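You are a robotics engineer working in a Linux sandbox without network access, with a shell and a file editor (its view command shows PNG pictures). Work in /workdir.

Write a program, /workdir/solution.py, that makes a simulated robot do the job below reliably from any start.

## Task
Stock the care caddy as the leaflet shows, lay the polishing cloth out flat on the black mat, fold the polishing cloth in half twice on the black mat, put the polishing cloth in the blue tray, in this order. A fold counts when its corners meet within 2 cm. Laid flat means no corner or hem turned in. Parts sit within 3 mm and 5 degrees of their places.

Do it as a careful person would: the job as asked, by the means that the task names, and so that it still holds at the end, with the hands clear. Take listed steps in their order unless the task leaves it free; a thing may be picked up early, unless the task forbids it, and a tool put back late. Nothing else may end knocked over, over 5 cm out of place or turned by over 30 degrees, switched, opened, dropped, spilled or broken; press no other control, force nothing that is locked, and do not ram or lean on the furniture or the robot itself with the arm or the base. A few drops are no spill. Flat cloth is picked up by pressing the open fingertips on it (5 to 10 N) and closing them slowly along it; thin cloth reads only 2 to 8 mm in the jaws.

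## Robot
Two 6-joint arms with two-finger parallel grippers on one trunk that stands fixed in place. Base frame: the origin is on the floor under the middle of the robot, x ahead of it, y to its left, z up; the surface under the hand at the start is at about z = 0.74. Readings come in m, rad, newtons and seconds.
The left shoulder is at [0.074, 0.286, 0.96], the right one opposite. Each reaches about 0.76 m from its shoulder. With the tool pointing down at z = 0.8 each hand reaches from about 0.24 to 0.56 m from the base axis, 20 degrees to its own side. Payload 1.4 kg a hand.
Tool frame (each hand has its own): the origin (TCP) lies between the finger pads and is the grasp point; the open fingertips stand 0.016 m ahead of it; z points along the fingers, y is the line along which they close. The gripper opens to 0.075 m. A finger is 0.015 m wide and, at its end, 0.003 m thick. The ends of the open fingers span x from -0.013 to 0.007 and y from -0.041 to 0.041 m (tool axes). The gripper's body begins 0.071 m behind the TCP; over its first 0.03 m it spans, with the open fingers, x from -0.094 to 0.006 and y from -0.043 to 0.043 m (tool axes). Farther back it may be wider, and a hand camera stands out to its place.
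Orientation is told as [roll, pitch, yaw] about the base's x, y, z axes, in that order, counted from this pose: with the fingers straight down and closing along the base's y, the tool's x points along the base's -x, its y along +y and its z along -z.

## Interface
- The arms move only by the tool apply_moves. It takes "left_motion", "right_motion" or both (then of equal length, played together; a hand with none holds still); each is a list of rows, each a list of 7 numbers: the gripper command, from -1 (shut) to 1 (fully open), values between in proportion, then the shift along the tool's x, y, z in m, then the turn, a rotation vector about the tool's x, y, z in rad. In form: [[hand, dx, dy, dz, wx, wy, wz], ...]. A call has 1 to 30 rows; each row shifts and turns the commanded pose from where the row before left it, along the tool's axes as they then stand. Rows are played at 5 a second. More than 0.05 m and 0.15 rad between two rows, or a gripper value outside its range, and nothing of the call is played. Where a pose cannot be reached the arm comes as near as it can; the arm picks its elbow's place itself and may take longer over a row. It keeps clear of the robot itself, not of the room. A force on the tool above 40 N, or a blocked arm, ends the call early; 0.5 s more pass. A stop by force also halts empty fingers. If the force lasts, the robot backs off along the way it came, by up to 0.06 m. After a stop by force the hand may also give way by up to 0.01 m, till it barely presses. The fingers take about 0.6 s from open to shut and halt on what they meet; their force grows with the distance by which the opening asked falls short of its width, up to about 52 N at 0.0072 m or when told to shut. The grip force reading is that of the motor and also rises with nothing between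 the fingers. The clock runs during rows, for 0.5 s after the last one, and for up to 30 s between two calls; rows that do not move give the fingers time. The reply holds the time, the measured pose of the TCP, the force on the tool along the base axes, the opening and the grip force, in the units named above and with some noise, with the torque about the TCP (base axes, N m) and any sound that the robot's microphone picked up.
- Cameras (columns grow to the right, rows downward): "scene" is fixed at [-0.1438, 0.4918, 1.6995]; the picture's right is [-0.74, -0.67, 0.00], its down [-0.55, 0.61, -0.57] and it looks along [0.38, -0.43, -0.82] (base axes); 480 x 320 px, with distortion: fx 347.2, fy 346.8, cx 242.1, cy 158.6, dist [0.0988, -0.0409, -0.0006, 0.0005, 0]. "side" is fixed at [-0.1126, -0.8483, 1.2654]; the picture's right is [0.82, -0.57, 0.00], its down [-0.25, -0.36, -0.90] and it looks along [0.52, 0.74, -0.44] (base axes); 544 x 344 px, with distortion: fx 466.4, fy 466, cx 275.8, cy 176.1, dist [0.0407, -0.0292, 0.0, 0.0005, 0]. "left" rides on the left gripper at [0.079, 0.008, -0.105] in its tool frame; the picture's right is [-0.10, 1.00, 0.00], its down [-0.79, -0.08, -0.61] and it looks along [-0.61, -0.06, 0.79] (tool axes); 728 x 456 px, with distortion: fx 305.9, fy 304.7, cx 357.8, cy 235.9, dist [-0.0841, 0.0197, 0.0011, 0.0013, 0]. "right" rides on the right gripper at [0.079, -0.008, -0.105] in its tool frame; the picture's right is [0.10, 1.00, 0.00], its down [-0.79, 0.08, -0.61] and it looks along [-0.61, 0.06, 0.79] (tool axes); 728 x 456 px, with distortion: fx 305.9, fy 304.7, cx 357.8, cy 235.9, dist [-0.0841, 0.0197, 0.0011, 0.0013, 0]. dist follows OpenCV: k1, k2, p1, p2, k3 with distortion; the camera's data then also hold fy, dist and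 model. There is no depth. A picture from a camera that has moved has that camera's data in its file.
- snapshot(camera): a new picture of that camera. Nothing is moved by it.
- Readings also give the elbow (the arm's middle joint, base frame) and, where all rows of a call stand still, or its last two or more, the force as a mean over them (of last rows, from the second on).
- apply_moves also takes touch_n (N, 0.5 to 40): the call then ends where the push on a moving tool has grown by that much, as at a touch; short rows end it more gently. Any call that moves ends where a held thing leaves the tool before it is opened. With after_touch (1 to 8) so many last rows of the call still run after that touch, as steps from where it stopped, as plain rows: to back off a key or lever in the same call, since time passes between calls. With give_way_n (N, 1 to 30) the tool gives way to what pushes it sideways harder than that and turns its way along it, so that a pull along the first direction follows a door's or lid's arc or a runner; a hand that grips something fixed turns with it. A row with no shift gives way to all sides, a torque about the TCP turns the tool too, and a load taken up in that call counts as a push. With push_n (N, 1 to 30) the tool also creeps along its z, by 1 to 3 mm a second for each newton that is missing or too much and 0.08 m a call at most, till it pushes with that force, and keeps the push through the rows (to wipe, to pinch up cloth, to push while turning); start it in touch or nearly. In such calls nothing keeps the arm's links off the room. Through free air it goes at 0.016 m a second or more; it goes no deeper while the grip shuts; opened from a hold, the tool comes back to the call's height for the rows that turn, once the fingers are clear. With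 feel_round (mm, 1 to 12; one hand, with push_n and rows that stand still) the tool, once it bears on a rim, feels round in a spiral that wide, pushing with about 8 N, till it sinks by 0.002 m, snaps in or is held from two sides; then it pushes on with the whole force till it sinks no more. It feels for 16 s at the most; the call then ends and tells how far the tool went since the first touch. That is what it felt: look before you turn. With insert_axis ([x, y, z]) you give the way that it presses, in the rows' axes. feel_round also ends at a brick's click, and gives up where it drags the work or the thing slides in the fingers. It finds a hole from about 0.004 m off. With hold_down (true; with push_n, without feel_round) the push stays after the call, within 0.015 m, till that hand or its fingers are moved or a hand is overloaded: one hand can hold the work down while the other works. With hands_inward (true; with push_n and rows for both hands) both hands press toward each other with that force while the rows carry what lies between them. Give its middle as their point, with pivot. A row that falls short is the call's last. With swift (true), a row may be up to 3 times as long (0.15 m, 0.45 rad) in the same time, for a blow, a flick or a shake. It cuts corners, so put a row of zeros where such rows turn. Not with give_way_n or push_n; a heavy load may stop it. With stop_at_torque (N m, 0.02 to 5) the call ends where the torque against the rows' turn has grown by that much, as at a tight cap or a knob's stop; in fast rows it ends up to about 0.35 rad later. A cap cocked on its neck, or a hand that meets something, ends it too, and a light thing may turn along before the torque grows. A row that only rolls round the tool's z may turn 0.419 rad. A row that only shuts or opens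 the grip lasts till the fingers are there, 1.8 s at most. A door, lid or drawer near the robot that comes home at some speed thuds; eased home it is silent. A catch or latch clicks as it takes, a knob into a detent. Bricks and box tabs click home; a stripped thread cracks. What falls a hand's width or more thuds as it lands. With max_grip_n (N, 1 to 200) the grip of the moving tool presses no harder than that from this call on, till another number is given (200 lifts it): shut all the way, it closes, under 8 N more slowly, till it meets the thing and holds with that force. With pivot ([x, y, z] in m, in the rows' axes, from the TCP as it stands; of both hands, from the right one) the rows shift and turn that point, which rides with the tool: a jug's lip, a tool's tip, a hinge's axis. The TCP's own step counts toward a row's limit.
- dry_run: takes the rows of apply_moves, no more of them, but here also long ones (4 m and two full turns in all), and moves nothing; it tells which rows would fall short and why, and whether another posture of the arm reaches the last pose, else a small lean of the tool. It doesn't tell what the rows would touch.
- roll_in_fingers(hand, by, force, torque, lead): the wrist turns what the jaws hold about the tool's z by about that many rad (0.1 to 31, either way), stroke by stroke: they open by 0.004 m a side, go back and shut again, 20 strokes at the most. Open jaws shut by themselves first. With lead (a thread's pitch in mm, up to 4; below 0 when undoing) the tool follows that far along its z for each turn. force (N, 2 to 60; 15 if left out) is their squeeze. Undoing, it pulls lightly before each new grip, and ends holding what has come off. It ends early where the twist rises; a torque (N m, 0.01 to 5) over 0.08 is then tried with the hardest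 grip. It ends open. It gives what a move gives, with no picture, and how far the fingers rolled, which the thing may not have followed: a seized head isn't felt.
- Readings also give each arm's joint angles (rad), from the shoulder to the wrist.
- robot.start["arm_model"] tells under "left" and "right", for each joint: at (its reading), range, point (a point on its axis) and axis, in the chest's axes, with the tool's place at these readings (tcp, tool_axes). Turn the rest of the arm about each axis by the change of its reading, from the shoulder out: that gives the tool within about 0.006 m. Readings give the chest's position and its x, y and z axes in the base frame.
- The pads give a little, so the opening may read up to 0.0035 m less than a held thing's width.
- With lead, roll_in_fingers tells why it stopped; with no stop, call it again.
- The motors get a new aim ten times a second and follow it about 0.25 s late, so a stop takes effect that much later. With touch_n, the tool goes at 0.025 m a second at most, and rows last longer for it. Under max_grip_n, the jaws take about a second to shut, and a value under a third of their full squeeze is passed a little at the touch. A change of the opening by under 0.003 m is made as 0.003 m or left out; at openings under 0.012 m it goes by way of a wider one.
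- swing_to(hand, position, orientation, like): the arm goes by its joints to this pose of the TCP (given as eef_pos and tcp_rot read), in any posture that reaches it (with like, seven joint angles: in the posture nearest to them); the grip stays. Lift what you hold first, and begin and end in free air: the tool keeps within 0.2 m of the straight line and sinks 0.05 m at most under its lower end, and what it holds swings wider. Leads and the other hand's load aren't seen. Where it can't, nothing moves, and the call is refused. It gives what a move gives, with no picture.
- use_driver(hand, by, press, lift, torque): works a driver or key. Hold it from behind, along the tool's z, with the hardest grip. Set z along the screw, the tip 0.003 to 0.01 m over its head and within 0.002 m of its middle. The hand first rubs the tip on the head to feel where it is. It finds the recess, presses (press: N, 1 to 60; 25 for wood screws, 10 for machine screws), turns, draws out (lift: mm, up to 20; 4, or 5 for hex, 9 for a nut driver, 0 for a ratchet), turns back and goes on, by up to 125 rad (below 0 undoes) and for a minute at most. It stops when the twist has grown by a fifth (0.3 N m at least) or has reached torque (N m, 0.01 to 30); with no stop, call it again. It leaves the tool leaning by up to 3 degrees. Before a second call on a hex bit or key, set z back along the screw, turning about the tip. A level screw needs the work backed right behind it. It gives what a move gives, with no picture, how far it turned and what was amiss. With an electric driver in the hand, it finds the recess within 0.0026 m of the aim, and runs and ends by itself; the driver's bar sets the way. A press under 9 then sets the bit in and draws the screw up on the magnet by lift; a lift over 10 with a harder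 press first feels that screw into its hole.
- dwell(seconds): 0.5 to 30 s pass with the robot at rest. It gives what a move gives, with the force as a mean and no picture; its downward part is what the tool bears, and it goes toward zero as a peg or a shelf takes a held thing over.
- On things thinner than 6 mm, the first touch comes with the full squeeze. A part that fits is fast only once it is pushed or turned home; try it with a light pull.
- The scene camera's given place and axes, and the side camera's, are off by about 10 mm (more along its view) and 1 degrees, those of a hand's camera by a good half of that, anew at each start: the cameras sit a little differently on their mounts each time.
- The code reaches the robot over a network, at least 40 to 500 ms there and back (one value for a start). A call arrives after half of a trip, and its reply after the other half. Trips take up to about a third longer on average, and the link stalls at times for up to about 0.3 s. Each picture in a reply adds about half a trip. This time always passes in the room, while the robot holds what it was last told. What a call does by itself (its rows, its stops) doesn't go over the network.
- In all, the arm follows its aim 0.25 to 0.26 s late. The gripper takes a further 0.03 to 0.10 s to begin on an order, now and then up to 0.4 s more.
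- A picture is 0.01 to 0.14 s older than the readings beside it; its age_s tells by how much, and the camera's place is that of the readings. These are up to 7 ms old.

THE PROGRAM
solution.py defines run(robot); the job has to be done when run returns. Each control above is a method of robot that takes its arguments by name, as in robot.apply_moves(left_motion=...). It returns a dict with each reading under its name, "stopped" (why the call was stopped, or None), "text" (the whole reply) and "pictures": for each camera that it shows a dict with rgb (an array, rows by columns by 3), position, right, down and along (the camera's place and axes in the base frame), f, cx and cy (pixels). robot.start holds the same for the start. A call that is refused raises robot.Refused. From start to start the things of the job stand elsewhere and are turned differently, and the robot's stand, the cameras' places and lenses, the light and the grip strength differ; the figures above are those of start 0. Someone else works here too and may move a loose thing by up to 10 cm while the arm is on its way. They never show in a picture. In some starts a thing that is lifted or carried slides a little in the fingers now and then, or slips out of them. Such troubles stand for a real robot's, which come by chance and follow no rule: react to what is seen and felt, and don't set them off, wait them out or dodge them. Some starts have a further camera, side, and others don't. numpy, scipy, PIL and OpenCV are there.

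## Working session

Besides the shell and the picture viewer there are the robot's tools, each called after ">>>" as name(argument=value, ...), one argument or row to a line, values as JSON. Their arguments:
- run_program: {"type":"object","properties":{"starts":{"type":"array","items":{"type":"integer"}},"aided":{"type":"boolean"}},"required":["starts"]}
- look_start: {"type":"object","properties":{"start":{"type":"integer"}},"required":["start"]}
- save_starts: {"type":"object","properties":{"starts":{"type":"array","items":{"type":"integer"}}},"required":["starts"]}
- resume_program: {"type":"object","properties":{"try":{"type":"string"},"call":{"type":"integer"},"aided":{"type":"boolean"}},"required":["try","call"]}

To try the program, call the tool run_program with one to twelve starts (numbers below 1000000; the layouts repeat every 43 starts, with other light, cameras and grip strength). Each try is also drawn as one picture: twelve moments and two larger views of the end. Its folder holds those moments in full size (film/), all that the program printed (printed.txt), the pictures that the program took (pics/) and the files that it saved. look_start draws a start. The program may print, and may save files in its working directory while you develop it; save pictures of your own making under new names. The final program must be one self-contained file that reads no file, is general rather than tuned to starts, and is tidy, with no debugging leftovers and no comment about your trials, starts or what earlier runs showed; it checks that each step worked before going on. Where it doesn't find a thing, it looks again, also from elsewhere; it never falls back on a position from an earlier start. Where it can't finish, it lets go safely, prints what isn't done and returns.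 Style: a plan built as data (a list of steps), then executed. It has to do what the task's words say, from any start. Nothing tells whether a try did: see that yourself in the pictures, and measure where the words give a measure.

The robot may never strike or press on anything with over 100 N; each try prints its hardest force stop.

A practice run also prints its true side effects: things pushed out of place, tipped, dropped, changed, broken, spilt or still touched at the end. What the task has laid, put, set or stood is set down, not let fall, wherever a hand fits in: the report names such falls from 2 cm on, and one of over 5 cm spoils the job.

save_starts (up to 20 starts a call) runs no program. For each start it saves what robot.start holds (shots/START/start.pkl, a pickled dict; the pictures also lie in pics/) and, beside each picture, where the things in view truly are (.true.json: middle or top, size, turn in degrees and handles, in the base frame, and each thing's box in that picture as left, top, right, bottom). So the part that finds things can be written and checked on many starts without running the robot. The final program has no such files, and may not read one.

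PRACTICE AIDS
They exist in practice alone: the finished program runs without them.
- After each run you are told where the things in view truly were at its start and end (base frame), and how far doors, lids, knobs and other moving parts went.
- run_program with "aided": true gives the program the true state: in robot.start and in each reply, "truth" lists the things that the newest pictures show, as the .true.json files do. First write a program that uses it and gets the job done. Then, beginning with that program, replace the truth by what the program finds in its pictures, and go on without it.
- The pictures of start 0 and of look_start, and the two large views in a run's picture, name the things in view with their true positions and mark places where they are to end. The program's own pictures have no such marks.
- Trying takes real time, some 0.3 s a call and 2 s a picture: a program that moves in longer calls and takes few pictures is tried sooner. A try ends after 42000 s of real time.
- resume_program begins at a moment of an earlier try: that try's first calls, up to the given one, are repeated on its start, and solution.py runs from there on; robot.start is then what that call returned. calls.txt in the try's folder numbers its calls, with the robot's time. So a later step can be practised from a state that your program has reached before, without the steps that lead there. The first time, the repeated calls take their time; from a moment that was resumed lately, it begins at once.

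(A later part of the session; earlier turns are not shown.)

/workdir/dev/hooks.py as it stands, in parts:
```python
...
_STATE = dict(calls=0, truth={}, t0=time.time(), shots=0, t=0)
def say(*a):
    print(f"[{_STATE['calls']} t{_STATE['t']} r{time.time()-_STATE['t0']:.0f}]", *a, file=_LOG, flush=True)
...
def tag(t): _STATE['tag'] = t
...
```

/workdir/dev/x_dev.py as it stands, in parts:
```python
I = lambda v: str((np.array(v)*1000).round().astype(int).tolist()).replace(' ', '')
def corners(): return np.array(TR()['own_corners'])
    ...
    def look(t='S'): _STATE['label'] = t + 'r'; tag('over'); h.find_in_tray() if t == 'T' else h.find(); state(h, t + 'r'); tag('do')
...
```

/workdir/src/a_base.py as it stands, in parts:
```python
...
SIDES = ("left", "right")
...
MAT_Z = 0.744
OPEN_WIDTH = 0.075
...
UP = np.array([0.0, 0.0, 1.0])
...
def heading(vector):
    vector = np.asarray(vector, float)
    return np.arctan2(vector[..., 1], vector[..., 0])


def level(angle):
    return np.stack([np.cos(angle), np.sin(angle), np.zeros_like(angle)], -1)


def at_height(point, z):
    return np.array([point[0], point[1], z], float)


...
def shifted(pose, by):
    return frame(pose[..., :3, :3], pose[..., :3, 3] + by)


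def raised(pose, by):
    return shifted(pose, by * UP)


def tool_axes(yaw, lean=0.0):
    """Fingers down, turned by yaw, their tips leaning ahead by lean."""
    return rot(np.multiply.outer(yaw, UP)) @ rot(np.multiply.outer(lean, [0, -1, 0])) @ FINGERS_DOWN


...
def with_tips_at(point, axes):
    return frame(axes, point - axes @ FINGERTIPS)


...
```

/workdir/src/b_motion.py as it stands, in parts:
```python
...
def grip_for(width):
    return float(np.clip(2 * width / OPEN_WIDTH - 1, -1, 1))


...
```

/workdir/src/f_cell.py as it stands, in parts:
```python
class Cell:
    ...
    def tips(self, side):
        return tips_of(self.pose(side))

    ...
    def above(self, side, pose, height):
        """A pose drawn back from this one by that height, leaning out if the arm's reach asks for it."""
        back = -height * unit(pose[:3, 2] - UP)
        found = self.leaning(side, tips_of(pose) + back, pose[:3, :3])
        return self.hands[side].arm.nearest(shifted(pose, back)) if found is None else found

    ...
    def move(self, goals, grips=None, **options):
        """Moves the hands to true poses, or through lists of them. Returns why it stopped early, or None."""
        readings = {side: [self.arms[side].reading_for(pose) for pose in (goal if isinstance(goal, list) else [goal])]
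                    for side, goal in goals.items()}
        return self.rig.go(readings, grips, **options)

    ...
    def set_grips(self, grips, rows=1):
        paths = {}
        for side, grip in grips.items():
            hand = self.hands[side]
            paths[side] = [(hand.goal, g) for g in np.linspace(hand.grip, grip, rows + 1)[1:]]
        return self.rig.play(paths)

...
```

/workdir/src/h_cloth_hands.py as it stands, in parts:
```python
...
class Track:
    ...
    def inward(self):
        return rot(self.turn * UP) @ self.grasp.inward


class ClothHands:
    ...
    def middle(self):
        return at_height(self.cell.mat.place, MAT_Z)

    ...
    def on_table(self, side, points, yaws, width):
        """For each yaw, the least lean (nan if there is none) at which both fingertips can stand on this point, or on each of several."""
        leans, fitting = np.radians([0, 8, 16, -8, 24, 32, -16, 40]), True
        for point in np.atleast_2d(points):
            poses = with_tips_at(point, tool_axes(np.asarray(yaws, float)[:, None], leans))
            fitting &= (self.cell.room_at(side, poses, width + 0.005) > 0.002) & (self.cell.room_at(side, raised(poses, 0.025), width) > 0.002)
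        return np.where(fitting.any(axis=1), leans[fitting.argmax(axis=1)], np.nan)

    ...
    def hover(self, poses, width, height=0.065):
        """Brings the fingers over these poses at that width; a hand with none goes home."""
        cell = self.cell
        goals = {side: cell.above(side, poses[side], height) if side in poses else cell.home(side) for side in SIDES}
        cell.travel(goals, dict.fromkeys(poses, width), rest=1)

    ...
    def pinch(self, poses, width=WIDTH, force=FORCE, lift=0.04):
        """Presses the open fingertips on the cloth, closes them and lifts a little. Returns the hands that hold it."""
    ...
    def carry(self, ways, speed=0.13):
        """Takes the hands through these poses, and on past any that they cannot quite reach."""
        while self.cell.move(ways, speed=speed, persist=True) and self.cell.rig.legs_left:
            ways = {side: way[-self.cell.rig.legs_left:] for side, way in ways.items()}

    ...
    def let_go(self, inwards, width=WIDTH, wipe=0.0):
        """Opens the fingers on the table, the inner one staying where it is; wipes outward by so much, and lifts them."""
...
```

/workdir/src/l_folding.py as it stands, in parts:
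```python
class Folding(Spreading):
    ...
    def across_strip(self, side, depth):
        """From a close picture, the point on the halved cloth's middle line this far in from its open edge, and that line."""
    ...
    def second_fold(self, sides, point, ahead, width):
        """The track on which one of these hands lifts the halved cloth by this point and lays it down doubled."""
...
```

```bash
cd /workdir && cat src/g_cloth_sight.py src/b_motion.py
```

```text
class Tip:
    """A pointed place on the cloth's outline, the way into the cloth from it, and the chance that it is a corner."""

    def __init__(self, point, inward, index, chance=1.0):
        self.point, self.inward, self.index, self.chance = point, inward, index, chance


class Footprint:
    """The cloth as seen from above, put together from pictures."""

    def __init__(self, views, centre, half, z, things=(), step=0.001, walls=()):
        self.grid, self.step = level_grid([*centre[:2], 0], (half, half), step, z), step
        lowest = np.full(self.grid.shape[:2], np.inf, np.float32)
        for view in views:
            pixels = view.project(self.grid)
            hidden = np.any([view.hidden] + [view.covered_by(thing.corners(), 4) for thing in things], axis=0)
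            seen = sample((~hidden).astype(np.float32), pixels) > 0.99
            lowest = np.where(seen, np.minimum(lowest, sample(view.cached(clothiness), pixels)), lowest)
        for wall in walls:
            lowest[wall.distance(self.grid) < 0] = 0
        self.known = np.isfinite(lowest)
        mask = cv2.morphologyEx((self.known & (lowest > 1)).astype(np.uint8), cv2.MORPH_OPEN, None)
        count, labels, stats, _ = cv2.connectedComponentsWithStats(mask)
        self.area, self.middle, self.outline, self.free = 0.0, np.array(centre), np.zeros((0, 3)), np.zeros(0, bool)
        if count > 1:
            self.mask = ndimage.binary_fill_holes(labels == 1 + np.argmax(stats[1:, cv2.CC_STAT_AREA]))
            self.area = self.mask.sum() * step ** 2
            self.middle = self.grid[self.mask].mean(axis=0)
            self.trace()

    def trace(self):
        """The outline, anticlockwise at even steps, and which of its points are truly the cloth's edge."""
        contour = max(cv2.findContours(self.mask.astype(np.uint8), cv2.RETR_EXTERNAL, cv2.CHAIN_APPROX_NONE)[0], key=len)[:, 0]
        free = ndimage.binary_erosion(self.known, iterations=3)[contour[:, 1], contour[:, 0]]
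        points = ndimage.gaussian_filter1d(self.grid[contour[:, 1], contour[:, 0]], 1.0, axis=0, mode="wrap")
        if np.cross(points - self.middle, np.roll(points, -1, axis=0) - self.middle)[:, 2].sum() < 0:
            points, free = points[::-1], free[::-1]
        run = np.r_[0, np.cumsum(np.linalg.norm(np.diff(points, axis=0, append=points[:1]), axis=1))]
        at = np.arange(0, run[-1], self.step)
        self.outline = np.column_stack([np.interp(at, run, np.r_[column, column[0]]) for column in points.T])
        self.free = np.interp(at, run, np.r_[free, free[0]]) > 0.99

    def at(self, index):
        return self.outline[index % len(self.outline)]

    def straight_run(self, index, way, tolerance=0.004):
        """For how many steps the outline runs straight on from a point."""
        best = 0
        for length in range(20, min(320, len(self.outline) // 2), 5):
            piece = self.at(index + way * np.arange(3, length))
            if np.ptp(piece @ np.cross(UP, unit(piece[-1] - piece[0]))) > tolerance + 0.02 * length * self.step:
                break
            best = length
        return best

    def tips(self, span=22, widest=2.3):
        if len(self.outline) < 6 * span:
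            return []
        back, ahead = (np.roll(self.outline, k, axis=0) - self.outline for k in (span, -span))
        angles = np.arctan2(np.cross(ahead, back)[:, 2], np.sum(ahead * back, axis=1)) % (2 * math.pi)
        sharpest = angles == ndimage.minimum_filter1d(angles, 2 * span + 1, mode="wrap")
        clear = ndimage.minimum_filter1d(self.free, span + 1, mode="wrap")
        found = []
        for i in np.flatnonzero(sharpest & clear & (angles < widest)):
            inward = unit(unit(back[i]) + unit(ahead[i]))
            index = i - 8 + np.argmin(self.at(i + np.arange(-8, 9)) @ inward)
            around = self.mask[np.linalg.norm(self.grid - self.at(index), axis=2) < 0.05].mean()
            odds = math.exp(3.8 - 15.5 * around - 2.6 * max(angles[i] - 1.7, 0) + 34 * self.area)
            found.append(Tip(self.at(index), inward, index, odds / (1 + odds)))
        return found

    def hem_chance(self, first, second):
        """The chance that two tips are the ends of one hem."""
        length, count = apart(first.point, second.point), len(self.outline)
        run = abs(wrap(first.index - second.index, count)) * self.step
        beside = (self.outline - first.point) @ np.cross(UP, unit(second.point - first.point))
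        odds = 4 * first.chance * second.chance * math.exp(
            -18 * min(beside.max(), -beside.min()) - 40 * max(run - 0.3, 0) - 10 * max(0.26 - length, 0) - 89 * max(length - 0.285, 0))
        return odds / (1 + odds)

    def corner(self, near, inward):
        """Where the two hems that run toward a place would meet, or None if they are not both in view."""
        offsets, meeting = self.outline[self.free] - near, np.array(near)
        hems = [rot(turn * UP) @ inward for turn in (math.pi / 4, -math.pi / 4)]
        for along, across in (hems, hems[::-1]):
            on_hem = (np.abs(offsets @ along - 0.065) < 0.03) & (np.abs(offsets @ across) < 0.03)
            if on_hem.sum() < 12:
                return None
            meeting += np.median(offsets[on_hem] @ across) * across
        return meeting

    def bluntness(self, near, inward, depth=0.01):
        """How much seems cut off the square corner near a place."""
        offsets = self.grid[self.mask] - near
        within = offsets[np.linalg.norm(offsets, axis=1) < 0.06] @ inward
        return np.sum(within < within.min() + depth) * self.step ** 2 / (2 * depth) - depth / 2 if len(within) else 0.06

    def outermost(self, near, outward, within=0.045):
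        """The point of the cloth's edge near a place that lies farthest in a direction, or None if it is not in view."""
        close = np.flatnonzero(np.linalg.norm((self.outline - near)[:, :2], axis=1) < within)
        index = close[np.argmax(self.outline[close] @ outward)] if len(close) else None
        return self.outline[index] if index is not None and self.free[index] and apart(self.outline[index], near) < within - 0.003 else None


class Quad:
    """The four straight sides that best fit a footprint; its corners go anticlockwise from the near right one."""

    def __init__(self, footprint):
        outline = footprint.outline
        box = cv2.boxPoints(cv2.minAreaRect((outline[:, :2] * 1000).astype(np.float32))) / 1000
        box = np.column_stack([box, outline[:4, 2]])
        box = box[np.argsort(heading(box - box.mean(axis=0)))]
        lines, self.dent = [], 0.0
        for start, end, last in zip(box, np.roll(box, -1, axis=0), np.roll(box, 1, axis=0)):
            along, across = [(outline - start) @ way / (way @ way) for way in (end - start, last - start)]
            on_side = (np.abs(along - 0.5) < 0.36) & (across < 0.5)
            slope, offset = np.polyfit(along[on_side], across[on_side], 1) if on_side.sum() > 10 else (0, 0)
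            lines.append(np.cross(*[at_height(start + s * (end - start) + (offset + slope * s) * (last - start), 1) for s in (0, 1)]))
            self.dent = max(self.dent, np.max((across - offset - slope * along)[on_side], initial=0) * apart(start, last))
        meetings = np.cross(lines, np.roll(lines, 1, axis=0))
        self.corners = np.array([at_height(point / point[2], box[0, 2]) for point in meetings])
        self.middle = self.corners.mean(axis=0)
        edges = np.roll(self.corners, -1, axis=0) - self.corners
        self.sides = np.linalg.norm(edges, axis=1)
        self.inwards = np.array([unit(unit(after) - unit(before)) for after, before in zip(edges, np.roll(edges, 1, axis=0))])
        self.missing = np.array([np.min((outline - corner) @ inward) for corner, inward in zip(self.corners, self.inwards)])
        self.blunt = np.array([footprint.bluntness(corner, inward) for corner, inward in zip(self.corners, self.inwards)])
        self.yaw = heading(edges[0] - edges[2] + np.cross(edges[1] - edges[3], UP))
        self.size = np.array([self.sides[::2].mean(), self.sides[1::2].mean()])
        self.box = np.array([apart(*box[:2]), apart(*box[1:3])])
        self.fill = footprint.area / self.box.prod()


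def clothiness(rgb):
    """Over 1 where the picture shows the yellow cloth."""
    yellow = yellowness(rgb)
    logs = log_colours(rgb)
    tint = np.median(np.append(yellow[(np.abs(yellow) < 0.25) & (np.abs(greenness(rgb)) < 0.1)], 0.0))
    glare = np.clip((np.exp(logs[..., :2].min(axis=2)) - 215) / 30, 0, 1)
    needed = 0.30 - 0.24 * glare
    return (np.minimum((yellow - tint) / needed, 3) * (logs[..., 0] > logs[..., 1] - 0.1)).astype(np.float32)


class Trouble(Exception):
    """A step that cannot be finished."""


class Hindered(Trouble):
    """A move that the arms could not make."""


class Hand:
    """What one hand was last told, and what it last read."""

    FRICTION = np.array([0.0035, 0.010, 0.011, 0.007, 0.005, 0.006])

    def __init__(self, start, side):
        self.side = side
        self.sign = 1.0 if side == "left" else -1.0
        self.arm = Kinematics(start, side)
        self.read(start)
        self.goal = self.arm.first.copy()
        self.aim = self.arm.first.copy()
        self.lead = np.zeros(6)
        self.grip = 1.0

    def read(self, reply):
        name = self.side
        self.q = np.array(reply[name + "_joint angles"], float)[Kinematics.JOINTS]
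        axes = Rotation.from_euler("xyz", reply[name + "_tcp_rot"]).as_matrix() @ FINGERS_DOWN
        self.pose = frame(axes, reply[name + "_eef_pos"])
        self.width = reply[name + "_gripper_width"]
        self.force = np.array(reply.get(name + "_mean force", reply[name + "_ft_force"]), float)

    def allow_for(self, error):
        """Takes it that the hand stands this far off its goal, so that the next move makes up for it."""
        self.goal, self.aim = shifted(self.goal, error), shifted(self.aim, error)

    def commands(self, path):
        """For each (pose, grip): the pose to command, led by as much as the joints trail, and that lead."""
        q, lead, result = self.arm.solve(self.goal), self.lead, []
        for pose, _ in path:
            new = self.arm.solve(pose)
            lead = np.clip(lead + 12 * (new - q), -self.FRICTION, self.FRICTION)
            q = new
            result.append((self.arm.forward(q + lead) @ inverse(self.arm.forward(q)) @ pose, lead))
        return result


def grip_for(width):
    return float(np.clip(2 * width / OPEN_WIDTH - 1, -1, 1))


def gap(a, b):
    """Distance and angle between two poses."""
    return np.linalg.norm(a[:3, 3] - b[:3, 3]), np.linalg.norm(rotvec(a[:3, :3].T @ b[:3, :3]))


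class Rig:
    """Turns poses in the robot's readings into rows, and keeps track of the commanded poses."""

    def __init__(self, robot):
        self.robot = robot
        self.hands = {side: Hand(robot.start, side) for side in SIDES}
        self.reply = robot.start
        self.rows_played = self.legs_left = 0

    def take(self, reply):
        self.reply = reply
        for hand in self.hands.values():
            hand.read(reply)
        return reply

    def play(self, paths, **options):
        """Plays lists of (pose, grip), one row each. Returns why it stopped early, or None."""
        count = max(len(path) for path in paths.values())
        for first in range(0, count, 30):
            motions, parts = {}, {}
            for side, path in paths.items():
                hand = self.hands[side]
                part = [(hand.arm.nearest(pose), grip) for pose, grip in (path + path[-1:] * count)[first:min(first + 30, count)]]
                parts[side] = [(*row, *command) for row, command in zip(part, hand.commands(part))]
                rows, last = [], hand.aim
                for _, grip, aim, _ in parts[side]:
                    step = inverse(last) @ aim
                    six = np.r_[step[:3, 3], rotvec(step[:3, :3])]
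                    six /= max(1.0, np.linalg.norm(six[:3]) / 0.049, np.linalg.norm(six[3:]) / 0.148)
                    rows.append([float(v) for v in (grip, *six)])
                    last = last @ nudge(six)
                parts[side][-1] = (*parts[side][-1][:2], last, parts[side][-1][3])
                motions[side + "_motion"] = rows
            reply = self.take(self.robot.apply_moves(**motions, **options))
            why = reply["stopped"] or " ".join(reply[key] for key in reply if "out of reach" in key)
            row = re.search(r"row (\d+)", why)
            played = int(row[1]) - 1 if row else min(29, count - first - 1)
            astray = [self.follow(self.hands[side], part[min(played, len(part) - 1)], options) for side, part in parts.items()]
            if why or any(astray):
                self.rows_played = first + played
                return why or "a hand fell short of its path"
        return None

    def follow(self, hand, row, options):
        """Works out where a call that ended in this row left the commanded pose; true if the hand is far off it."""
        hand.goal, hand.grip, hand.aim, hand.lead = row
        distance, angle = gap(hand.goal, hand.pose)
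        astray = angle > 0.1 or (distance > 0.03 and "push_n" not in options)
        if astray or self.reply["stopped"] or any(key.startswith(hand.side) and "out of reach" in key for key in self.reply):
            hand.goal, hand.aim, hand.lead = hand.pose.copy(), hand.pose.copy(), np.zeros(6)
        elif "push_n" in options:
            along = hand.goal[:3, 2]
            off = along * (along @ (hand.pose[:3, 3] - hand.goal[:3, 3]))
            hand.goal, hand.aim = shifted(hand.goal, off), shifted(hand.aim, off + 0.002 * along)
        return astray

    def route(self, goals, grips=None, speed=0.2, by_joints=False):
        """Rows that take the hands together through their lists of poses, and the leg that each row is on."""
        paths, legs = {side: [] for side in goals}, []
        last = {side: self.hands[side].goal for side in goals}
        for leg in range(max(len(goal) for goal in goals.values())):
            ends = {side: goal[min(leg, len(goal) - 1)] for side, goal in goals.items()}
            curves = {side: self.curve(self.hands[side], last[side], end, by_joints) for side, end in ends.items()}
            rows = 1
            for curve in curves.values():
                poses = [curve(s) for s in np.linspace(0, 1, 7)]
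                distance, angle = 6 * np.max([gap(a, b) for a, b in zip(poses, poses[1:])], axis=0)
                rows = max(rows, math.ceil(distance / min(0.035, speed / 5) - 1e-6), math.ceil(angle / 0.11))
            for side, curve in curves.items():
                grip = (grips or {}).get(side, self.hands[side].grip)
                paths[side] += [(curve((i + 1) / rows), grip) for i in range(rows)]
            legs += [leg] * rows
            last = ends
        return paths, legs

    @staticmethod
    def curve(hand, a, b, by_joints):
        """The way from pose a to b: straight where the arm can do that, else by its joints."""
        qa, qb = hand.arm.solve(a), hand.arm.solve(b)
        if by_joints or not hand.arm.allows(hand.arm.solve(blend(a, b, 0.5))):
            return lambda s: hand.arm.forward(qa + s * (qb - qa))
        return lambda s: blend(a, b, s)

    def go(self, goals, grips=None, speed=0.2, rest=0, by_joints=False, persist=False, **options):
        """Moves through the poses; with persist, on to the end even if something slips from a hand."""
        goals = {side: goal if isinstance(goal, list) else [goal] for side, goal in goals.items()}
        paths, legs = self.route(goals, grips, speed, by_joints)
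        stopped = self.play({side: path + path[-1:] * rest for side, path in paths.items()}, **options)
        leg = legs[min(self.rows_played, len(legs) - 1)]
        self.legs_left = legs[-1] - leg if stopped else 0
        if persist and stopped and "left the tool" in stopped:
            return self.go({side: goal[min(leg, len(goal) - 1):] for side, goal in goals.items()},
                           grips, speed, rest, by_joints, persist, **options)
        if not stopped and not options:
            for side in goals:
                hand = self.hands[side]
                if hand.pose[2, 3] > MAT_Z + 0.1:
                    turn = rot(0.2 * rotvec(hand.pose[:3, :3] @ hand.goal[:3, :3].T))
                    hand.aim = frame(turn @ hand.aim[:3, :3], hand.aim[:3, 3] + 0.3 * (hand.pose[:3, 3] - hand.goal[:3, 3]))
        return stopped

    def trim(self, sides, within=0.0015, tries=3):
        """Works the hands onto their goals against the joints' friction."""
        for _ in range(tries):
            paths = {}
            for side in sides:
                hand = self.hands[side]
                error = hand.pose[:3, 3] - hand.goal[:3, 3]
                if np.linalg.norm(error) > within and hand.force[2] < 5:
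                    paths[side] = [(hand.goal, hand.grip)]
                    hand.allow_for(error)
            if not paths or self.play(paths):
                return

    def foresee(self, paths):
        """Whether the robot finds every (pose, grip) of these lists in reach, once it has got to the first."""
        motions, count = {}, max(len(path) for path in paths.values())
        for side, path in paths.items():
            path = (path + path[-1:] * count)[:count]
            steps = [inverse(a) @ b for a, (b, _) in zip([self.hands[side].aim] + [pose for pose, _ in path], path)]
            motions[side + "_motion"] = [[float(v) for v in (grip, *step[:3, 3], *rotvec(step[:3, :3]))]
                                         for step, (_, grip) in zip(steps, path)]
        try:
            text = self.robot.dry_run(**motions)["text"]
        except self.robot.Refused:
            return False
        return all(rows.strip() == "1" for rows in re.findall(r"fall short: row ([\d, ]+)", text))

    def picture(self, camera):
        return self.robot.snapshot(camera=camera)["pictures"][camera]
```

```bash
cd /workdir && cat src/f_cell.py; cat dev/ov.py dev/vv.py dev/ls.sh dev/mk.sh
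```

```text
class Cell:
    """The robot in true coordinates: moves, pictures and the lie of the table."""

    def __init__(self, robot):
        self.rig = Rig(robot)
        self.hands = self.rig.hands
        self.calibration = Calibration(self.rig)
        self.arms = self.calibration.arms
        self.room = Room()
        self.mat = self.tray = self.caddy = None

    def pose(self, side):
        return self.arms[side].now()

    def tips(self, side):
        return tips_of(self.pose(side))

    def radial(self, side, point):
        return heading(np.asarray(point[:2]) - self.hands[side].arm.base[:2])

    def balls(self, side, poses, width):
        arm = self.hands[side].arm
        return arm_balls(arm, arm.solve(poses), width)

    def bulk(self, side, q, width):
        """The arm's balls both where it truly is and where the robot takes it to be, at one posture or several."""
        model = self.arms[side]
        q = np.atleast_2d(q)
        return arm_balls(model.arm, np.stack([q, q - model.bend(model.loads(q.mean(axis=0)), model.errors)]), width)

    def bulk_at(self, side, poses, width):
        return self.bulk(side, self.hands[side].arm.solve(np.array(poses)), width)

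    def room_at(self, side, poses, width, skip=()):
        """How much room the arm has at a pose, or at each of several; -1 where it cannot get there."""
        arm = self.hands[side].arm
        q = arm.solve(poses)
        return np.where(self.arms[side].allows(q), self.room.clearance(arm_balls(arm, q, width), skip), -1.0)

    def leaning(self, side, point, axes, least=0.0, width=0.0):
        """The pose with the fingertips at this point that leans out from these axes no more than it must."""
        leans = least + np.radians(np.arange(0, 86, 5))
        poses = with_tips_at(point, rot(np.outer(leans, level(self.radial(side, point) - math.pi / 2))) @ axes)
        fitting = np.flatnonzero(self.room_at(side, poses, width) > 0.004)
        return poses[fitting[0]] if len(fitting) else None

    def above(self, side, pose, height):
        """A pose drawn back from this one by that height, leaning out if the arm's reach asks for it."""
        back = -height * unit(pose[:3, 2] - UP)
        found = self.leaning(side, tips_of(pose) + back, pose[:3, :3])
        return self.hands[side].arm.nearest(shifted(pose, back)) if found is None else found

    def stance(self, side, point, yaw=None, least=0.0):
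        yaw = self.radial(side, point) if yaw is None else yaw
        pose = self.leaning(side, np.array(point, float), tool_axes(yaw), least)
        if pose is None:
            raise Hindered(f"the {side} hand cannot reach {np.round(point, 2)}")
        return pose

    def home(self, side):
        middle = 0.0 if self.mat is None else self.mat.place[1]
        return self.stance(side, [0.27, middle + self.hands[side].sign * 0.42, 0.98])

    def move(self, goals, grips=None, **options):
        """Moves the hands to true poses, or through lists of them. Returns why it stopped early, or None."""
        readings = {side: [self.arms[side].reading_for(pose) for pose in (goal if isinstance(goal, list) else [goal])]
                    for side, goal in goals.items()}
        return self.rig.go(readings, grips, **options)

    def can(self, ways, width):
        """Whether the robot itself would let the hands through these poses; a hand with none goes home."""
        paths = {}
        for side in SIDES:
            way = ways.get(side, [self.home(side)])
            point = tips_of(way[0])
            way = [self.stance(side, [max(point[0], 0.28), point[1], max(point[2], 0.88)])] + way
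            paths[side] = [(self.arms[side].reading_for(pose), grip_for(width)) for pose in way]
        return self.rig.foresee(paths)

    def shift(self, shifts, grips=None, **options):
        return self.rig.go({side: shifted(self.hands[side].goal, by) for side, by in shifts.items()}, grips, **options)

    def bend(self, side, changes, **options):
        """Turns joints by each of these changes in turn, leaving the others where friction holds them."""
        hand = self.hands[side]
        return self.rig.go({side: list(hand.arm.forward(hand.arm.solve(hand.goal) + np.array(changes)))}, **options)

    def ground(self, point):
        return MAT_Z if np.all(np.abs(apply(inverse(level_frame(self.mat.place)), point)[:2]) < MAT_HALF) else TABLE_Z

    def set_grips(self, grips, rows=1):
        paths = {}
        for side, grip in grips.items():
            hand = self.hands[side]
            paths[side] = [(hand.goal, g) for g in np.linspace(hand.grip, grip, rows + 1)[1:]]
        return self.rig.play(paths)

    def sweep(self, side, poses):
        """The arm's postures all along its way, by its joints, through these poses."""
        q = self.hands[side].arm.solve(np.array(poses))
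        return np.vstack([np.linspace(a, b, 12) for a, b in zip(q, q[1:])])

    def way(self, side, start, goal, width):
        """The shortest of a few ways between two poses that keeps clear of the room."""
        ways = [[goal]]
        for height in (0.86, 0.92, 0.98):
            up, over = [self.leaning(side, at_height(tips_of(pose), max(height, tips_of(pose)[2])), pose[:3, :3], width=width)
                        for pose in (start, goal)]
            ways += [[pose for pose in via if pose is not None] + [goal] for via in ([up], [over], [up, over])]
        ways.append(ways[-1][:1] + [self.home(side)] + ways[-1][1:])
        rooms = []
        for way in ways:
            room = self.room.clearance(arm_balls(self.hands[side].arm, self.sweep(side, [start] + way), width))
            if room.min() > min(0.02, room[0], room[-1]) - 0.002:
                return way
            rooms.append(room.min())
        return ways[int(np.argmax(rooms))]

    def schedule(self, goals, widths):
        """Stages, each a way for one hand or both, that take the hands to their goals clear of each other."""
        orders = [[goals]] + [[{side: goals[side]} for side in order] for order in (list(goals), list(goals)[::-1])]
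        for side in SIDES:
            orders.append([{side: self.home(side)}] + [{s: goals[s]} for s in (other_side(side), side) if s in goals])
        tried = []
        for order in orders:
            now, stages, room = {side: self.pose(side) for side in SIDES}, [], []
            for stage in order:
                ways = {side: self.way(side, now[side], goal, widths[side]) for side, goal in stage.items()}
                legs = max(len(way) for way in ways.values())
                ends = {**now, **stage}
                sweeps = [self.sweep(side, ([now[side]] + ways.get(side, []) + [ends[side]] * legs)[:legs + 1]) for side in SIDES]
                room += list(between(*[self.bulk(side, q, widths[side]) for side, q in zip(SIDES, sweeps)]).min(axis=0))
                now = ends
                stages.append(ways)
            if min(room) > min(0.015, room[0], room[-1]) - 0.002:
                return stages
            tried.append((min(room), stages))
        return max(tried, key=lambda t: t[0])[1]

    def travel(self, goals, widths=None, speed=0.25, rest=0):
        """Takes the hands through free air to these poses, with their fingers at these widths."""
        grips = {side: grip_for(width) for side, width in (widths or {}).items()}
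        for _ in range(3):
            spans = {side: max(hand.width, (widths or {}).get(side, 0.0)) for side, hand in self.hands.items()}
            for stage in self.schedule(goals, spans):
                if self.move(stage, grips, speed=speed, rest=rest, by_joints=True, persist=True):
                    self.shift({side: [0, hand.sign * 0.03, 0.02] for side, hand in self.hands.items()})
                    break
            if all(np.dot(gap(self.pose(side), goal), (1, 0.2)) < 0.03 for side, goal in goals.items()):
                return
        raise Hindered("a hand could not get to where it was sent")

    def withdraw(self):
        self.travel({side: self.home(side) for side in SIDES}, dict.fromkeys(SIDES, OPEN_WIDTH))

    def is_withdrawn(self):
        return all(gap(self.pose(side), self.home(side))[0] < 0.04 for side in SIDES)

    def look(self, side):
        view = self.arms[side].adopt(View(self.rig.picture(side)))
        other = other_side(side)
        view.hide_balls(*self.balls(other, self.pose(other), self.hands[other].width))
        view.hide_ledge(TRUNK_X + 0.006, TRUNK_Z)
        return view

    def look_at(self, side, point, back, height, yaw=0.0):
        """A picture taken with the open hand this far short of a point, at this height over the table."""
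        point = at_height(point, TABLE_Z + height) - back * level(yaw)
        with contextlib.suppress(Hindered):
            self.travel({side: self.stance(side, [max(point[0], 0.25), *point[1:]], yaw)}, {side: OPEN_WIDTH}, rest=1)
        return self.look(side)

    def learn(self, views, landmarks, reaches=(12, 6, 3)):
        """Fits the arms' errors anew, with what these pictures show of the landmarks."""
        for view in views:
            for landmark in landmarks:
                seen = sight(view, landmark, landmark.place, reaches, [0.01] * 3 + [0.02] * 3)
                if seen and seen[2] > 0.5:
                    self.calibration.note(view, landmark, *seen[:2], landmark.place)
        self.calibration.refit()
        for view in views:
            self.arms[view.side].settle(view)

    def find(self, kind, side, views, hidden=False):
        """The tray or the caddy, on this hand's side of the mat; looks from other places if these pictures do not show it."""
        centre = self.mat.place[:2] + [0.0, self.hands[side].sign * 0.34]
        stances = [(0.03, 0.28, 0.0), (0.1, 0.3, 0.5), (0.1, 0.3, -0.5), (-0.08, 0.24, 0.0)]
        while True:
            score, found = max([(0.0, None)] + [locate(view, kind, centre, 0.19, 30, hidden) for view in views], key=lambda f: f[0])
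            if score > 0.3:
                self.room.things[kind.name] = (Rim if kind is Tray else Block)(*found.box())
                return found
            if not stances:
                raise Trouble(f"the {kind.name} was not found")
            views, hidden = [self.look_at(side, centre, *stances.pop(0))], False

    def find_mat(self):
        views = [self.arms[side].adopt(View(self.rig.robot.start["pictures"][side])) for side in SIDES]
        for side in SIDES + (None,):
            score, place = max((match_rectangle(view, Mat, (0.42, 0.0), 0.25) for view in views), key=lambda m: m[0])
            if score > 0.9:
                self.mat = Mat(place)
                return views
            if side is None:
                raise Trouble("the black mat was not found")
            sign = self.hands[side].sign
            views.append(self.look_at(side, [0.4, sign * 0.12], 0.08, 0.3, -sign * 0.5))

    def survey(self):
        """Finds the mat, learns both arms' errors from views of it, and finds what stands round it."""
        views = self.find_mat()
        middle = self.mat.place
        for back, out, z, lean, turn in [(0.10, 0.20, 0.95, 0, -45), (0.12, 0.13, 1.06, 15, -10),
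                                         (0.16, 0.14, 0.93, 0, 30), (-0.02, 0.20, 0.95, 0, -55)]:
            goals = {}
            for side, hand in self.hands.items():
                point = [max(middle[0] - back, 0.27), middle[1] + hand.sign * out, z - 0.016]
                yaw = self.radial(side, point) + hand.sign * math.radians(turn)
                goals[side] = self.stance(side, point, yaw, math.radians(lean))
            self.travel(goals, rest=1)
            views += [self.look(side) for side in SIDES]
        for view in views:
            score, place = match_rectangle(view, Mat, middle, 0.06)
            seen = score > 0.9 and sight(view, self.mat, place, (25, 14, 8, 4, 3), [0.02] * 3 + [0.05] * 3)
            if seen and seen[2] > 0.5:
                self.calibration.note(view, self.mat, *seen[:2], place)
        self.learn(views, [])
        self.calibration.sightings.clear()
        self.learn(views, [self.mat])
        score, foot = match_leaflet(views, self.mat)
        if score < 0.4:
            score, foot = match_leaflet(views + [self.look_at("right", middle, 0.08, 0.3, 0.0)], self.mat)
        if score >= 0.4:
            sheet = frame(rot(foot[2] * UP) @ rot([0, 0.32, 0]), at_height(foot, TABLE_Z))
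            self.room.things["leaflet"] = Block(sheet @ frame(np.eye(3), [0.045, 0, 0.14]), (0.05, LEAFLET_WIDTH / 2 + 0.02, 0.15))
        for side, hand in self.hands.items():
            beside = frame(np.eye(3), [0.5, self.mat.place[1] + hand.sign * 0.79, 0.72])
            self.room.things[side + " bench"] = Block(beside, (0.4, 0.2, 0.1))
        self.tray = self.find(Tray, "left", views)
        self.caddy = self.find(Caddy, "right", views)
"""ov.py run_start:TAG ... : top views of chosen overviews"""
from lib import *
ims=[];labs=[]
for a in sys.argv[1:]:
    r,*tags=a.split(':'); vs=sorted(views(f'runs/{r}','over'),key=lambda v:int(v.name.split('_')[0]))
    for t in tags:
        g=[v for v in vs if v.tag=='over '+t]
        if not g: continue
        c=g[-1].truth['polishing cloth']; H=float(os.environ.get('H',0.19))
        ims.append(drawtop(g,c['centre'],H,tips=False)); labs.append(f"{r[9:]} {t} {c['lies_open']} z{[round(1000*p[2]-744) for p in c['own_corners']]}".replace(', ',','))
show(ims,int(os.environ.get('C',5)),int(os.environ.get('W',340)),labs)
"""vv.py run_start:call[:to] ... : full views, upright"""
from lib import *
ims=[];labs=[]
for a in sys.argv[1:]:
    r,*n=a.split(':'); lo=int(n[0]); hi=int(n[-1])
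    for f in sorted(glob.glob(f'runs/{r}/views/*.pkl'),key=lambda f:int(os.path.basename(f).split('_')[0])):
        if lo<=int(os.path.basename(f).split('_')[0])<=hi:
            v=load_view(f)
            if not str(v.tag).startswith(os.environ.get('T','')): continue
            im=marked(v) if v.truth.get('polishing cloth') else v.rgb[...,::-1].copy()
            if os.environ.get('HID'): im[v.hidden]//=2
            ims.append(im[::-1,::-1].copy()); labs.append(f"{r[4:]} {v.name} {v.tag}")
show(ims,int(os.environ.get('C',3)),int(os.environ.get('W',560)),labs)
#!/bin/bash
# dev/ls.sh RUN [starts...]
r=$1; shift; cd /workdir/runs
for d in $( [ $# -gt 0 ] && for s in "$@"; do echo ${r}_start$s; done || ls -d ${r}_start*); do echo "== $d"; grep -v "${X:-no plan\|note\|mat \[}" $d/log.txt | sed 's/np.float64//g; s/np.int64//g; s/ r[0-9]*\]/]/; s/STATE //; s/ t[0-9.]*\]/]/' | cut -c1-${N:-210}; done
#!/bin/bash
cd /workdir; cat src/*.py "$@" > solution.py; python3 -m py_compile solution.py && wc -l solution.py; date
```

```bash
cd /workdir && grep -h "def \|\"\"\"" dev/x_fold1.py dev/x_fold2.py dev/x_fold3.py dev/x_e.py dev/x_f.py dev/x_g.py | cut -c1-170; sed -n 1,200p dev/resume.txt | cut -c1-130 | head -60; for s in 10 9 31 16 0; do grep "STATE [FG]" runs/055_start$s/log.txt | cut -c1-200; done
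```

```text
def square(f):
def arc(a, b, height):
def rel(c, t):
def meet(t):
def fold1(c, h, near, kind, way):
def run(robot):
def square(f):
def meet(t):
def release(c, h, sides, ahead, wipe):
def double(c, h, points, way, end):
def scoop(c, h, s, pose, inward, pin, W):
def flap(c, h, near):
def run(robot):
def square(f):
def meet(t):
def shot(c, s, t): tag('x ' + t); c.look(s); meet(t)
def press_close(c, s, pose, W, force, rows=None, slide=0, end=0.0):
def lay2(c, h, s, p, yaw, way, end, profile):
def second(c, h, near, s=0.075, W=0.045, force=7, regrasp=None, rows=None, side='right'):
def run(robot):
def peek(h, side, corner, inward, t, k, yaw=None):
def setup(h, i):
def down(h, side, pose, width=0.0):
def snap(h, side, corner, k, t):
def posed(h, side, p, ridge, width, far=None):
def skim(h, i, rises=(0.003, 0.002), start=0.045, end=0.03, across=True):
def flip(h, a, b):
def drag(h, side, a, by, force=5):
def edge(h, i):
def untuck2(h, i, depth=0.085, high=0.06):
def run(robot):
def seen_corners(h, view, expected, within=0.03):
def expected_dirs(points, bulk):
def settle(c, poses, force):
def close(c, sides, W, rows=5):
def legs(c, s, pts, along):
def fold1(c, h, near, way=-1, W=0.045, force=7, inset=0.012, taut=0.008, wipe=0.025):
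def release(c, sides, way, wipe, W=0.045):
def strip_ends(f, p, e, along):
    """extent of the strip along its length, near its fold edge and near its open edge"""
def fold2(c, h, near, s1=0.012, W1=0.075, lift=0.04, share=0.5, W2=0.05, f2=3, wipe=0.025, sg=1, drag=0.06, bias=0.0035, tilt=0.0):
    def measure(t, p):
    def pose_at(p): yaw = heading(-e); return with_tips_at(at_height(p, MAT_Z), tool_axes(yaw, h.on_table(s, at_height(p, MAT_Z), [yaw])[0]))
def carry(c, h, kind='drag', W=0.04, force=6):
def square_up(c, h, depth=0.012, w=0.018, force=6, s='right', W=0.07, inw=None):
def carry2(c, h, kind, W=0.06, force=6, depth=0.022):
067 055_start10 83 look();f1(h,45,6,-6,False,LEVEL=0);look('F')
068 055_start10 83 look();f1(h,33,6,-6)
069 055_start10 83 look();f1(h,53,6,-6)
070 055_start10 83 look();f1(h,68,6,-6)
[102 t161.6 r773] STATE F1 open 0.5 area 0.0426 sides [146,291,146,290] miss [5,2,3,5] fill 0.970 yaw -2 off [-16,3] MEET {21:0,30:6}
[119 t188.8 r902] STATE F2 open 0.43 area 0.0358 sides [145,199,164,274] miss [8,-1,-18,24] fill 0.792 yaw -4 off [-2,2] MEET {21:1,30:7}
[158 t257.5 r1095] STATE F1 open 0.5 area 0.0434 sides [146,294,149,289] miss [2,4,4,3] fill 0.991 yaw -0 off [-48,-1] MEET {21:3,30:6}
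[177 t285.0 r1190] STATE F2 open 0.42 area 0.0346 sides [156,158,165,269] miss [13,-15,-19,20] fill 0.744 yaw -1 off [-34,0] MEET {21:3,30:5}
[168 t276.7 r1280] STATE F1 open 0.5 area 0.0421 sides [144,292,143,289] miss [1,3,3,6] fill 0.984 yaw -3 off [-28,-4] MEET {10:7,32:5}
[185 t304.3 r1402] STATE F2 open 0.42 area 0.0348 sides [168,141,161,279] miss [23,-22,-22,19] fill 0.742 yaw -5 off [-11,-6] MEET {10:6,32:4}
[167 t225.3 r1016] STATE F1 open 0.52 area 0.0425 sides [144,292,147,289] miss [5,4,4,3] fill 0.990 yaw 1 off [-40,-2] MEET {10:2,32:3}
[197 t271.3 r1232] STATE F2 open 0.26 area 0.0206 sides [145,139,143,145] miss [4,7,0,3] fill 0.963 yaw 7 off [-37,56] MEET {10:5,20:8,21:3,30:8,31:11,32:12}
[265 t403.9 r1641] STATE F1 open 0.51 area 0.0430 sides [149,292,144,291] miss [3,4,4,6] fill 0.978 yaw 1 off [8,1] MEET {21:2,30:1}
[282 t427.7 r1729] STATE F2 open 0.45 area 0.0375 sides [191,128,170,339] miss [42,-38,-25,32] fill 0.795 yaw 3 off [16,-2] MEET {21:2,30:2}
```

```bash
cd /workdir && cat > dev/x_two.py <<'EOF'
def stage(h, side, name, origin=None):
    t = _STATE['tag']; tag('st ' + name); v = h.cell.look(side); tag(t)
    k = corners(); o = h.cell.tips(side) if origin is None else origin
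    k = k[_STATE['order']]
    say('   ST', name, f"w {h.hands[side].width*1000:.1f}", 'R', I(k[0]-o), I(k[1]-o), 'L', I(k[2]-o), I(k[3]-o), 'd', I(np.linalg.norm(k-o, axis=1)))
    return v
def f2(h, s1=12, W1=75, up1=20, open1=40, s2=70, W2=50, F2=3.0, e=0, stop=False, lay=None, pre=True, hang=True):
    cell, quad = h.cell, h.quad
    k = corners(); _STATE['order'] = np.lexsort((-k[:, 2], k[:, 1] > quad.middle[1]))
    if lay: h.SECOND_LAYING = lay
    depth = quad.size[0] - s1/1000
    track = h.second_fold(SIDES, at_height(quad.middle, MAT_Z), level(quad.yaw), 0.05)
    side = track.side; say('   side', side, 'lean', round(math.degrees(math.acos(-track.poses[0][2, 2]))))
    lookout = shifted(track.poses[0], -0.045 * level(quad.yaw))
    h.hover({side: lookout}, OPEN_WIDTH, 0.12)
    point, ahead = h.across_strip(side, depth)
    point = point + e/1000*np.cross(UP, ahead)
    if pre:
        lean = h.on_table(side, point, [heading(ahead)], OPEN_WIDTH)[0]
        pose = with_tips_at(point, tool_axes(heading(ahead), lean))
        cell.move({side: cell.above(side, pose, 0.04)}, {side: grip_for(W1/1000)}, rest=1)
        h.pinch({side: pose}, W1/1000); stage(h, side, 'pre')
        cell.move({side: raised(pose, up1/1000)}, persist=True)
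        cell.set_grips({side: grip_for(open1/1000)}, 3)
        cell.move({side: [cell.above(side, pose, 0.1), cell.above(side, lookout, 0.12)]}, {side: grip_for(W2/1000)}, rest=1)
        stage(h, side, 'ridge', point)
        point, ahead = h.across_strip(side, s2/1000)
    track = h.second_fold([side], point, ahead, W2/1000)
    cell.move({side: cell.above(side, track.poses[0], 0.06)}, {side: grip_for(W2/1000)})
    h.pinch({side: track.poses[0]}, W2/1000, F2, 0.03); stage(h, side, 'tent')
    if stop: return
    h.carry({side: track.poses[1:5]}); stage(h, side, 'hang')
    h.carry({side: track.poses[5:]}); stage(h, side, 'laid')
    h.let_go({side: track.inward()}, wipe=0.025); stage(h, side, 'end', corners().mean(0))
EOF
cat >> dev/resume.txt <<'EOF'
071 055_start10 102 look('F');f2(h);look('G')
072 055_start10 102 look('F');f2(h,s1=40,pre=False,W2=60,F2=7);look('G')
073 055_start9 158 look('F');f2(h);look('G')
074 055_start31 168 look('F');f2(h);look('G')
EOF
dev/mk.sh dev/hooks.py dev/x_dev.py dev/x_two.py; ls runs/055_start10/ck runs/055_start9/ck runs/055_start31/ck | tr '\n' ' '
```

```text
2862 solution.py
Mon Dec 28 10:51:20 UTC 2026
runs/055_start10/ck: 102.pkl 119.pkl 19.pkl 37.pkl 61.pkl 83.pkl start.pkl  runs/055_start31/ck: 125.pkl 148.pkl 168.pkl 185.pkl 21.pkl 37.pkl 59.pkl 91.pkl start.pkl  runs/055_start9/ck: 110.pkl 141.pkl 158.pkl 177.pkl 21.pkl 38.pkl 59.pkl 81.pkl start.pkl 
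```

>>> resume_program(
  try="055_start10",
  call=102,
  aided=true,
)

```text
start 10: the program ran to its end; ended at 220 s after 40 calls; force stops 0; side effects: none; picture: runs/071_start10/film.png
truly, at the start (base frame, m): floor oil bottle middle [0.415, -0.574, 0.79], turned 154.0 degrees; beeswax jar middle [0.33, -0.544, 0.76], turned 46.0 degrees; felt buffer middle [0.315, -0.364, 0.764], turned -82.0 degrees; light stain pot middle [0.391, -0.47, 0.763], turned 41.0 degrees; dark stain pot middle [0.294, -0.432, 0.763], turned -51.0 degrees; polishing cloth middle [0.607, 0.242, 0.761], its own corners [[0.564, 0.253, 0.741], [0.574, 0.16, 0.741], [0.548, 0.187, 0.785], [0.707, 0.316, 0.741]], 24% lying open; black mat top [0.453, -0.12, 0.744], turned -90.0 degrees; tray top [0.402, 0.21, 0.744], turned -79.0 degrees; blue tray middle [0.402, 0.21, 0.75], turned -79.0 degrees; yellow lead middle [0.331, -0.76, 0.743]; yellow plug middle [0.43, -0.73, 0.747], turned -90.0 degrees; care caddy middle [0.523, -0.445, 0.753], turned -90.0 degrees; yellow plug middle [0.43, -0.79, 0.747], turned -90.0 degrees
truly, at the end (base frame, m): floor oil bottle middle [0.415, -0.574, 0.79], turned 154.0 degrees; beeswax jar middle [0.33, -0.544, 0.76], turned 46.0 degrees; felt buffer middle [0.315, -0.364, 0.764], turned -82.0 degrees; light stain pot middle [0.391, -0.47, 0.763], turned 41.0 degrees; dark stain pot middle [0.294, -0.432, 0.763], turned -51.0 degrees; polishing cloth middle [0.428, -0.085, 0.757], its own corners [[0.458, -0.117, 0.745], [0.446, -0.199, 0.751], [0.368, -0.14, 0.747], [0.342, -0.081, 0.745]], 29% lying open; black mat top [0.453, -0.12, 0.744], turned -90.0 degrees; tray top [0.402, 0.21, 0.744], turned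 -79.0 degrees; blue tray middle [0.402, 0.21, 0.75], turned -79.0 degrees; care caddy middle [0.523, -0.445, 0.753], turned -90.0 degrees
```

>>> resume_program(
  try="055_start10",
  call=102,
  aided=true,
)

```text
start 10: the program ran to its end; ended at 199 s after 27 calls; force stops 0; side effects: none; picture: runs/072_start10/film.png
truly, at the start (base frame, m): floor oil bottle middle [0.415, -0.574, 0.79], turned 154.0 degrees; beeswax jar middle [0.33, -0.544, 0.76], turned 46.0 degrees; felt buffer middle [0.315, -0.364, 0.764], turned -82.0 degrees; light stain pot middle [0.391, -0.47, 0.763], turned 41.0 degrees; dark stain pot middle [0.294, -0.432, 0.763], turned -51.0 degrees; polishing cloth middle [0.607, 0.242, 0.761], its own corners [[0.564, 0.253, 0.741], [0.574, 0.16, 0.741], [0.548, 0.187, 0.785], [0.707, 0.316, 0.741]], 24% lying open; black mat top [0.453, -0.12, 0.744], turned -90.0 degrees; tray top [0.402, 0.21, 0.744], turned -79.0 degrees; blue tray middle [0.402, 0.21, 0.75], turned -79.0 degrees; yellow lead middle [0.331, -0.76, 0.743]; yellow plug middle [0.43, -0.73, 0.747], turned -90.0 degrees; care caddy middle [0.523, -0.445, 0.753], turned -90.0 degrees; yellow plug middle [0.43, -0.79, 0.747], turned -90.0 degrees
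truly, at the end (base frame, m): floor oil bottle middle [0.415, -0.574, 0.79], turned 154.0 degrees; beeswax jar middle [0.33, -0.544, 0.76], turned 46.0 degrees; felt buffer middle [0.315, -0.364, 0.764], turned -82.0 degrees; light stain pot middle [0.391, -0.47, 0.763], turned 41.0 degrees; dark stain pot middle [0.294, -0.432, 0.763], turned -51.0 degrees; polishing cloth middle [0.43, -0.078, 0.756], its own corners [[0.396, -0.114, 0.745], [0.423, -0.171, 0.761], [0.405, -0.16, 0.765], [0.406, -0.119, 0.746]], 24% lying open; black mat top [0.453, -0.12, 0.744], turned -90.0 degrees; tray top [0.402, 0.21, 0.744], turned -79.0 degrees; blue tray middle [0.402, 0.21, 0.75], turned -79.0 degrees; care caddy middle [0.523, -0.445, 0.753], turned -90.0 degrees
```

>>> resume_program(
  try="055_start9",
  call=158,
  aided=true,
)

```text
start 9: the program ran to its end; ended at 322 s after 41 calls; force stops 0; side effects: none; picture: runs/073_start9/film.png
truly, at the start (base frame, m): floor oil bottle middle [0.324, -0.547, 0.79], turned -156.0 degrees; beeswax jar middle [0.315, -0.471, 0.76], turned 107.0 degrees; felt buffer middle [0.333, -0.379, 0.764], turned -130.0 degrees; light stain pot middle [0.252, -0.58, 0.763], turned 94.0 degrees; dark stain pot middle [0.256, -0.387, 0.763], turned 142.0 degrees; polishing cloth middle [0.548, 0.21, 0.762], its own corners [[0.517, 0.223, 0.741], [0.555, 0.114, 0.741], [0.501, 0.158, 0.741], [0.605, 0.262, 0.741]], 19% lying open; black mat top [0.403, -0.12, 0.744], turned -90.0 degrees; tray top [0.329, 0.221, 0.744], turned -88.0 degrees; care caddy middle [0.473, -0.445, 0.753], turned -90.0 degrees; blue tray middle [0.329, 0.221, 0.75], turned -88.0 degrees
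truly, at the end (base frame, m): floor oil bottle middle [0.324, -0.547, 0.79], turned -156.0 degrees; beeswax jar middle [0.315, -0.471, 0.76], turned 107.0 degrees; felt buffer middle [0.333, -0.379, 0.764], turned -130.0 degrees; light stain pot middle [0.252, -0.58, 0.763], turned 94.0 degrees; dark stain pot middle [0.256, -0.387, 0.763], turned 142.0 degrees; polishing cloth middle [0.381, -0.055, 0.749], its own corners [[0.325, -0.128, 0.745], [0.312, -0.122, 0.745], [0.31, -0.119, 0.745], [0.322, -0.125, 0.769]], 26% lying open; black mat top [0.403, -0.12, 0.744], turned -90.0 degrees; tray top [0.329, 0.221, 0.744], turned -88.0 degrees; blue tray middle [0.329, 0.221, 0.75], turned -88.0 degrees; care caddy middle [0.473, -0.445, 0.753], turned -90.0 degrees
```

>>> resume_program(
  try="055_start31",
  call=168,
  aided=true,
)

```text
start 31: the program ran to its end; ended at 338 s after 42 calls; force stops 0; side effects: none; picture: runs/074_start31/film.png
truly, at the start (base frame, m): floor oil bottle middle [0.402, -0.193, 0.79], turned 108.0 degrees; beeswax jar middle [0.538, -0.387, 0.76], turned -135.0 degrees; felt buffer middle [0.457, -0.274, 0.764], turned -87.0 degrees; light stain pot middle [0.346, -0.372, 0.763], turned 152.0 degrees; dark stain pot middle [0.325, -0.162, 0.763], turned -75.0 degrees; polishing cloth middle [0.611, 0.411, 0.758], its own corners [[0.573, 0.403, 0.741], [0.624, 0.319, 0.741], [0.551, 0.38, 0.741], [0.675, 0.527, 0.744]], 23% lying open; black mat top [0.503, 0.08, 0.744], turned -90.0 degrees; tray top [0.447, 0.4, 0.744], turned -96.0 degrees; yellow lead middle [0.381, -0.56, 0.743]; yellow plug middle [0.48, -0.53, 0.747], turned -90.0 degrees; yellow plug middle [0.48, -0.59, 0.747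], turned -90.0 degrees; blue tray middle [0.447, 0.4, 0.75], turned -96.0 degrees; red plug middle [0.48, -0.674, 0.747], turned -90.0 degrees; gypsum cube middle [0.573, -0.598, 0.775], turned -90.0 degrees; care caddy middle [0.573, -0.245, 0.753], turned -90.0 degrees; cement cube middle [0.573, -0.676, 0.775], turned -90.0 degrees
truly, at the end (base frame, m): floor oil bottle middle [0.402, -0.193, 0.79], turned 108.0 degrees; beeswax jar middle [0.538, -0.387, 0.76], turned -135.0 degrees; felt buffer middle [0.457, -0.274, 0.764], turned -87.0 degrees; light stain pot middle [0.346, -0.372, 0.763], turned 152.0 degrees; dark stain pot middle [0.325, -0.162, 0.763], turned -75.0 degrees; polishing cloth middle [0.456, 0.121, 0.757], its own corners [[0.477, 0.103, 0.745], [0.391, 0.086, 0.75], [0.368, 0.096, 0.756], [0.464, 0.012, 0.752]], 27% lying open; black mat top [0.503, 0.08, 0.744], turned -90.0 degrees; tray top [0.447, 0.4, 0.744], turned -96.0 degrees; blue tray middle [0.447, 0.4, 0.75], turned -96.0 degrees; care caddy middle [0.573, -0.245, 0.753], turned -90.0 degrees; leaflet middle [0.792, -0.157, 0.873], turned -99.0 degrees
```

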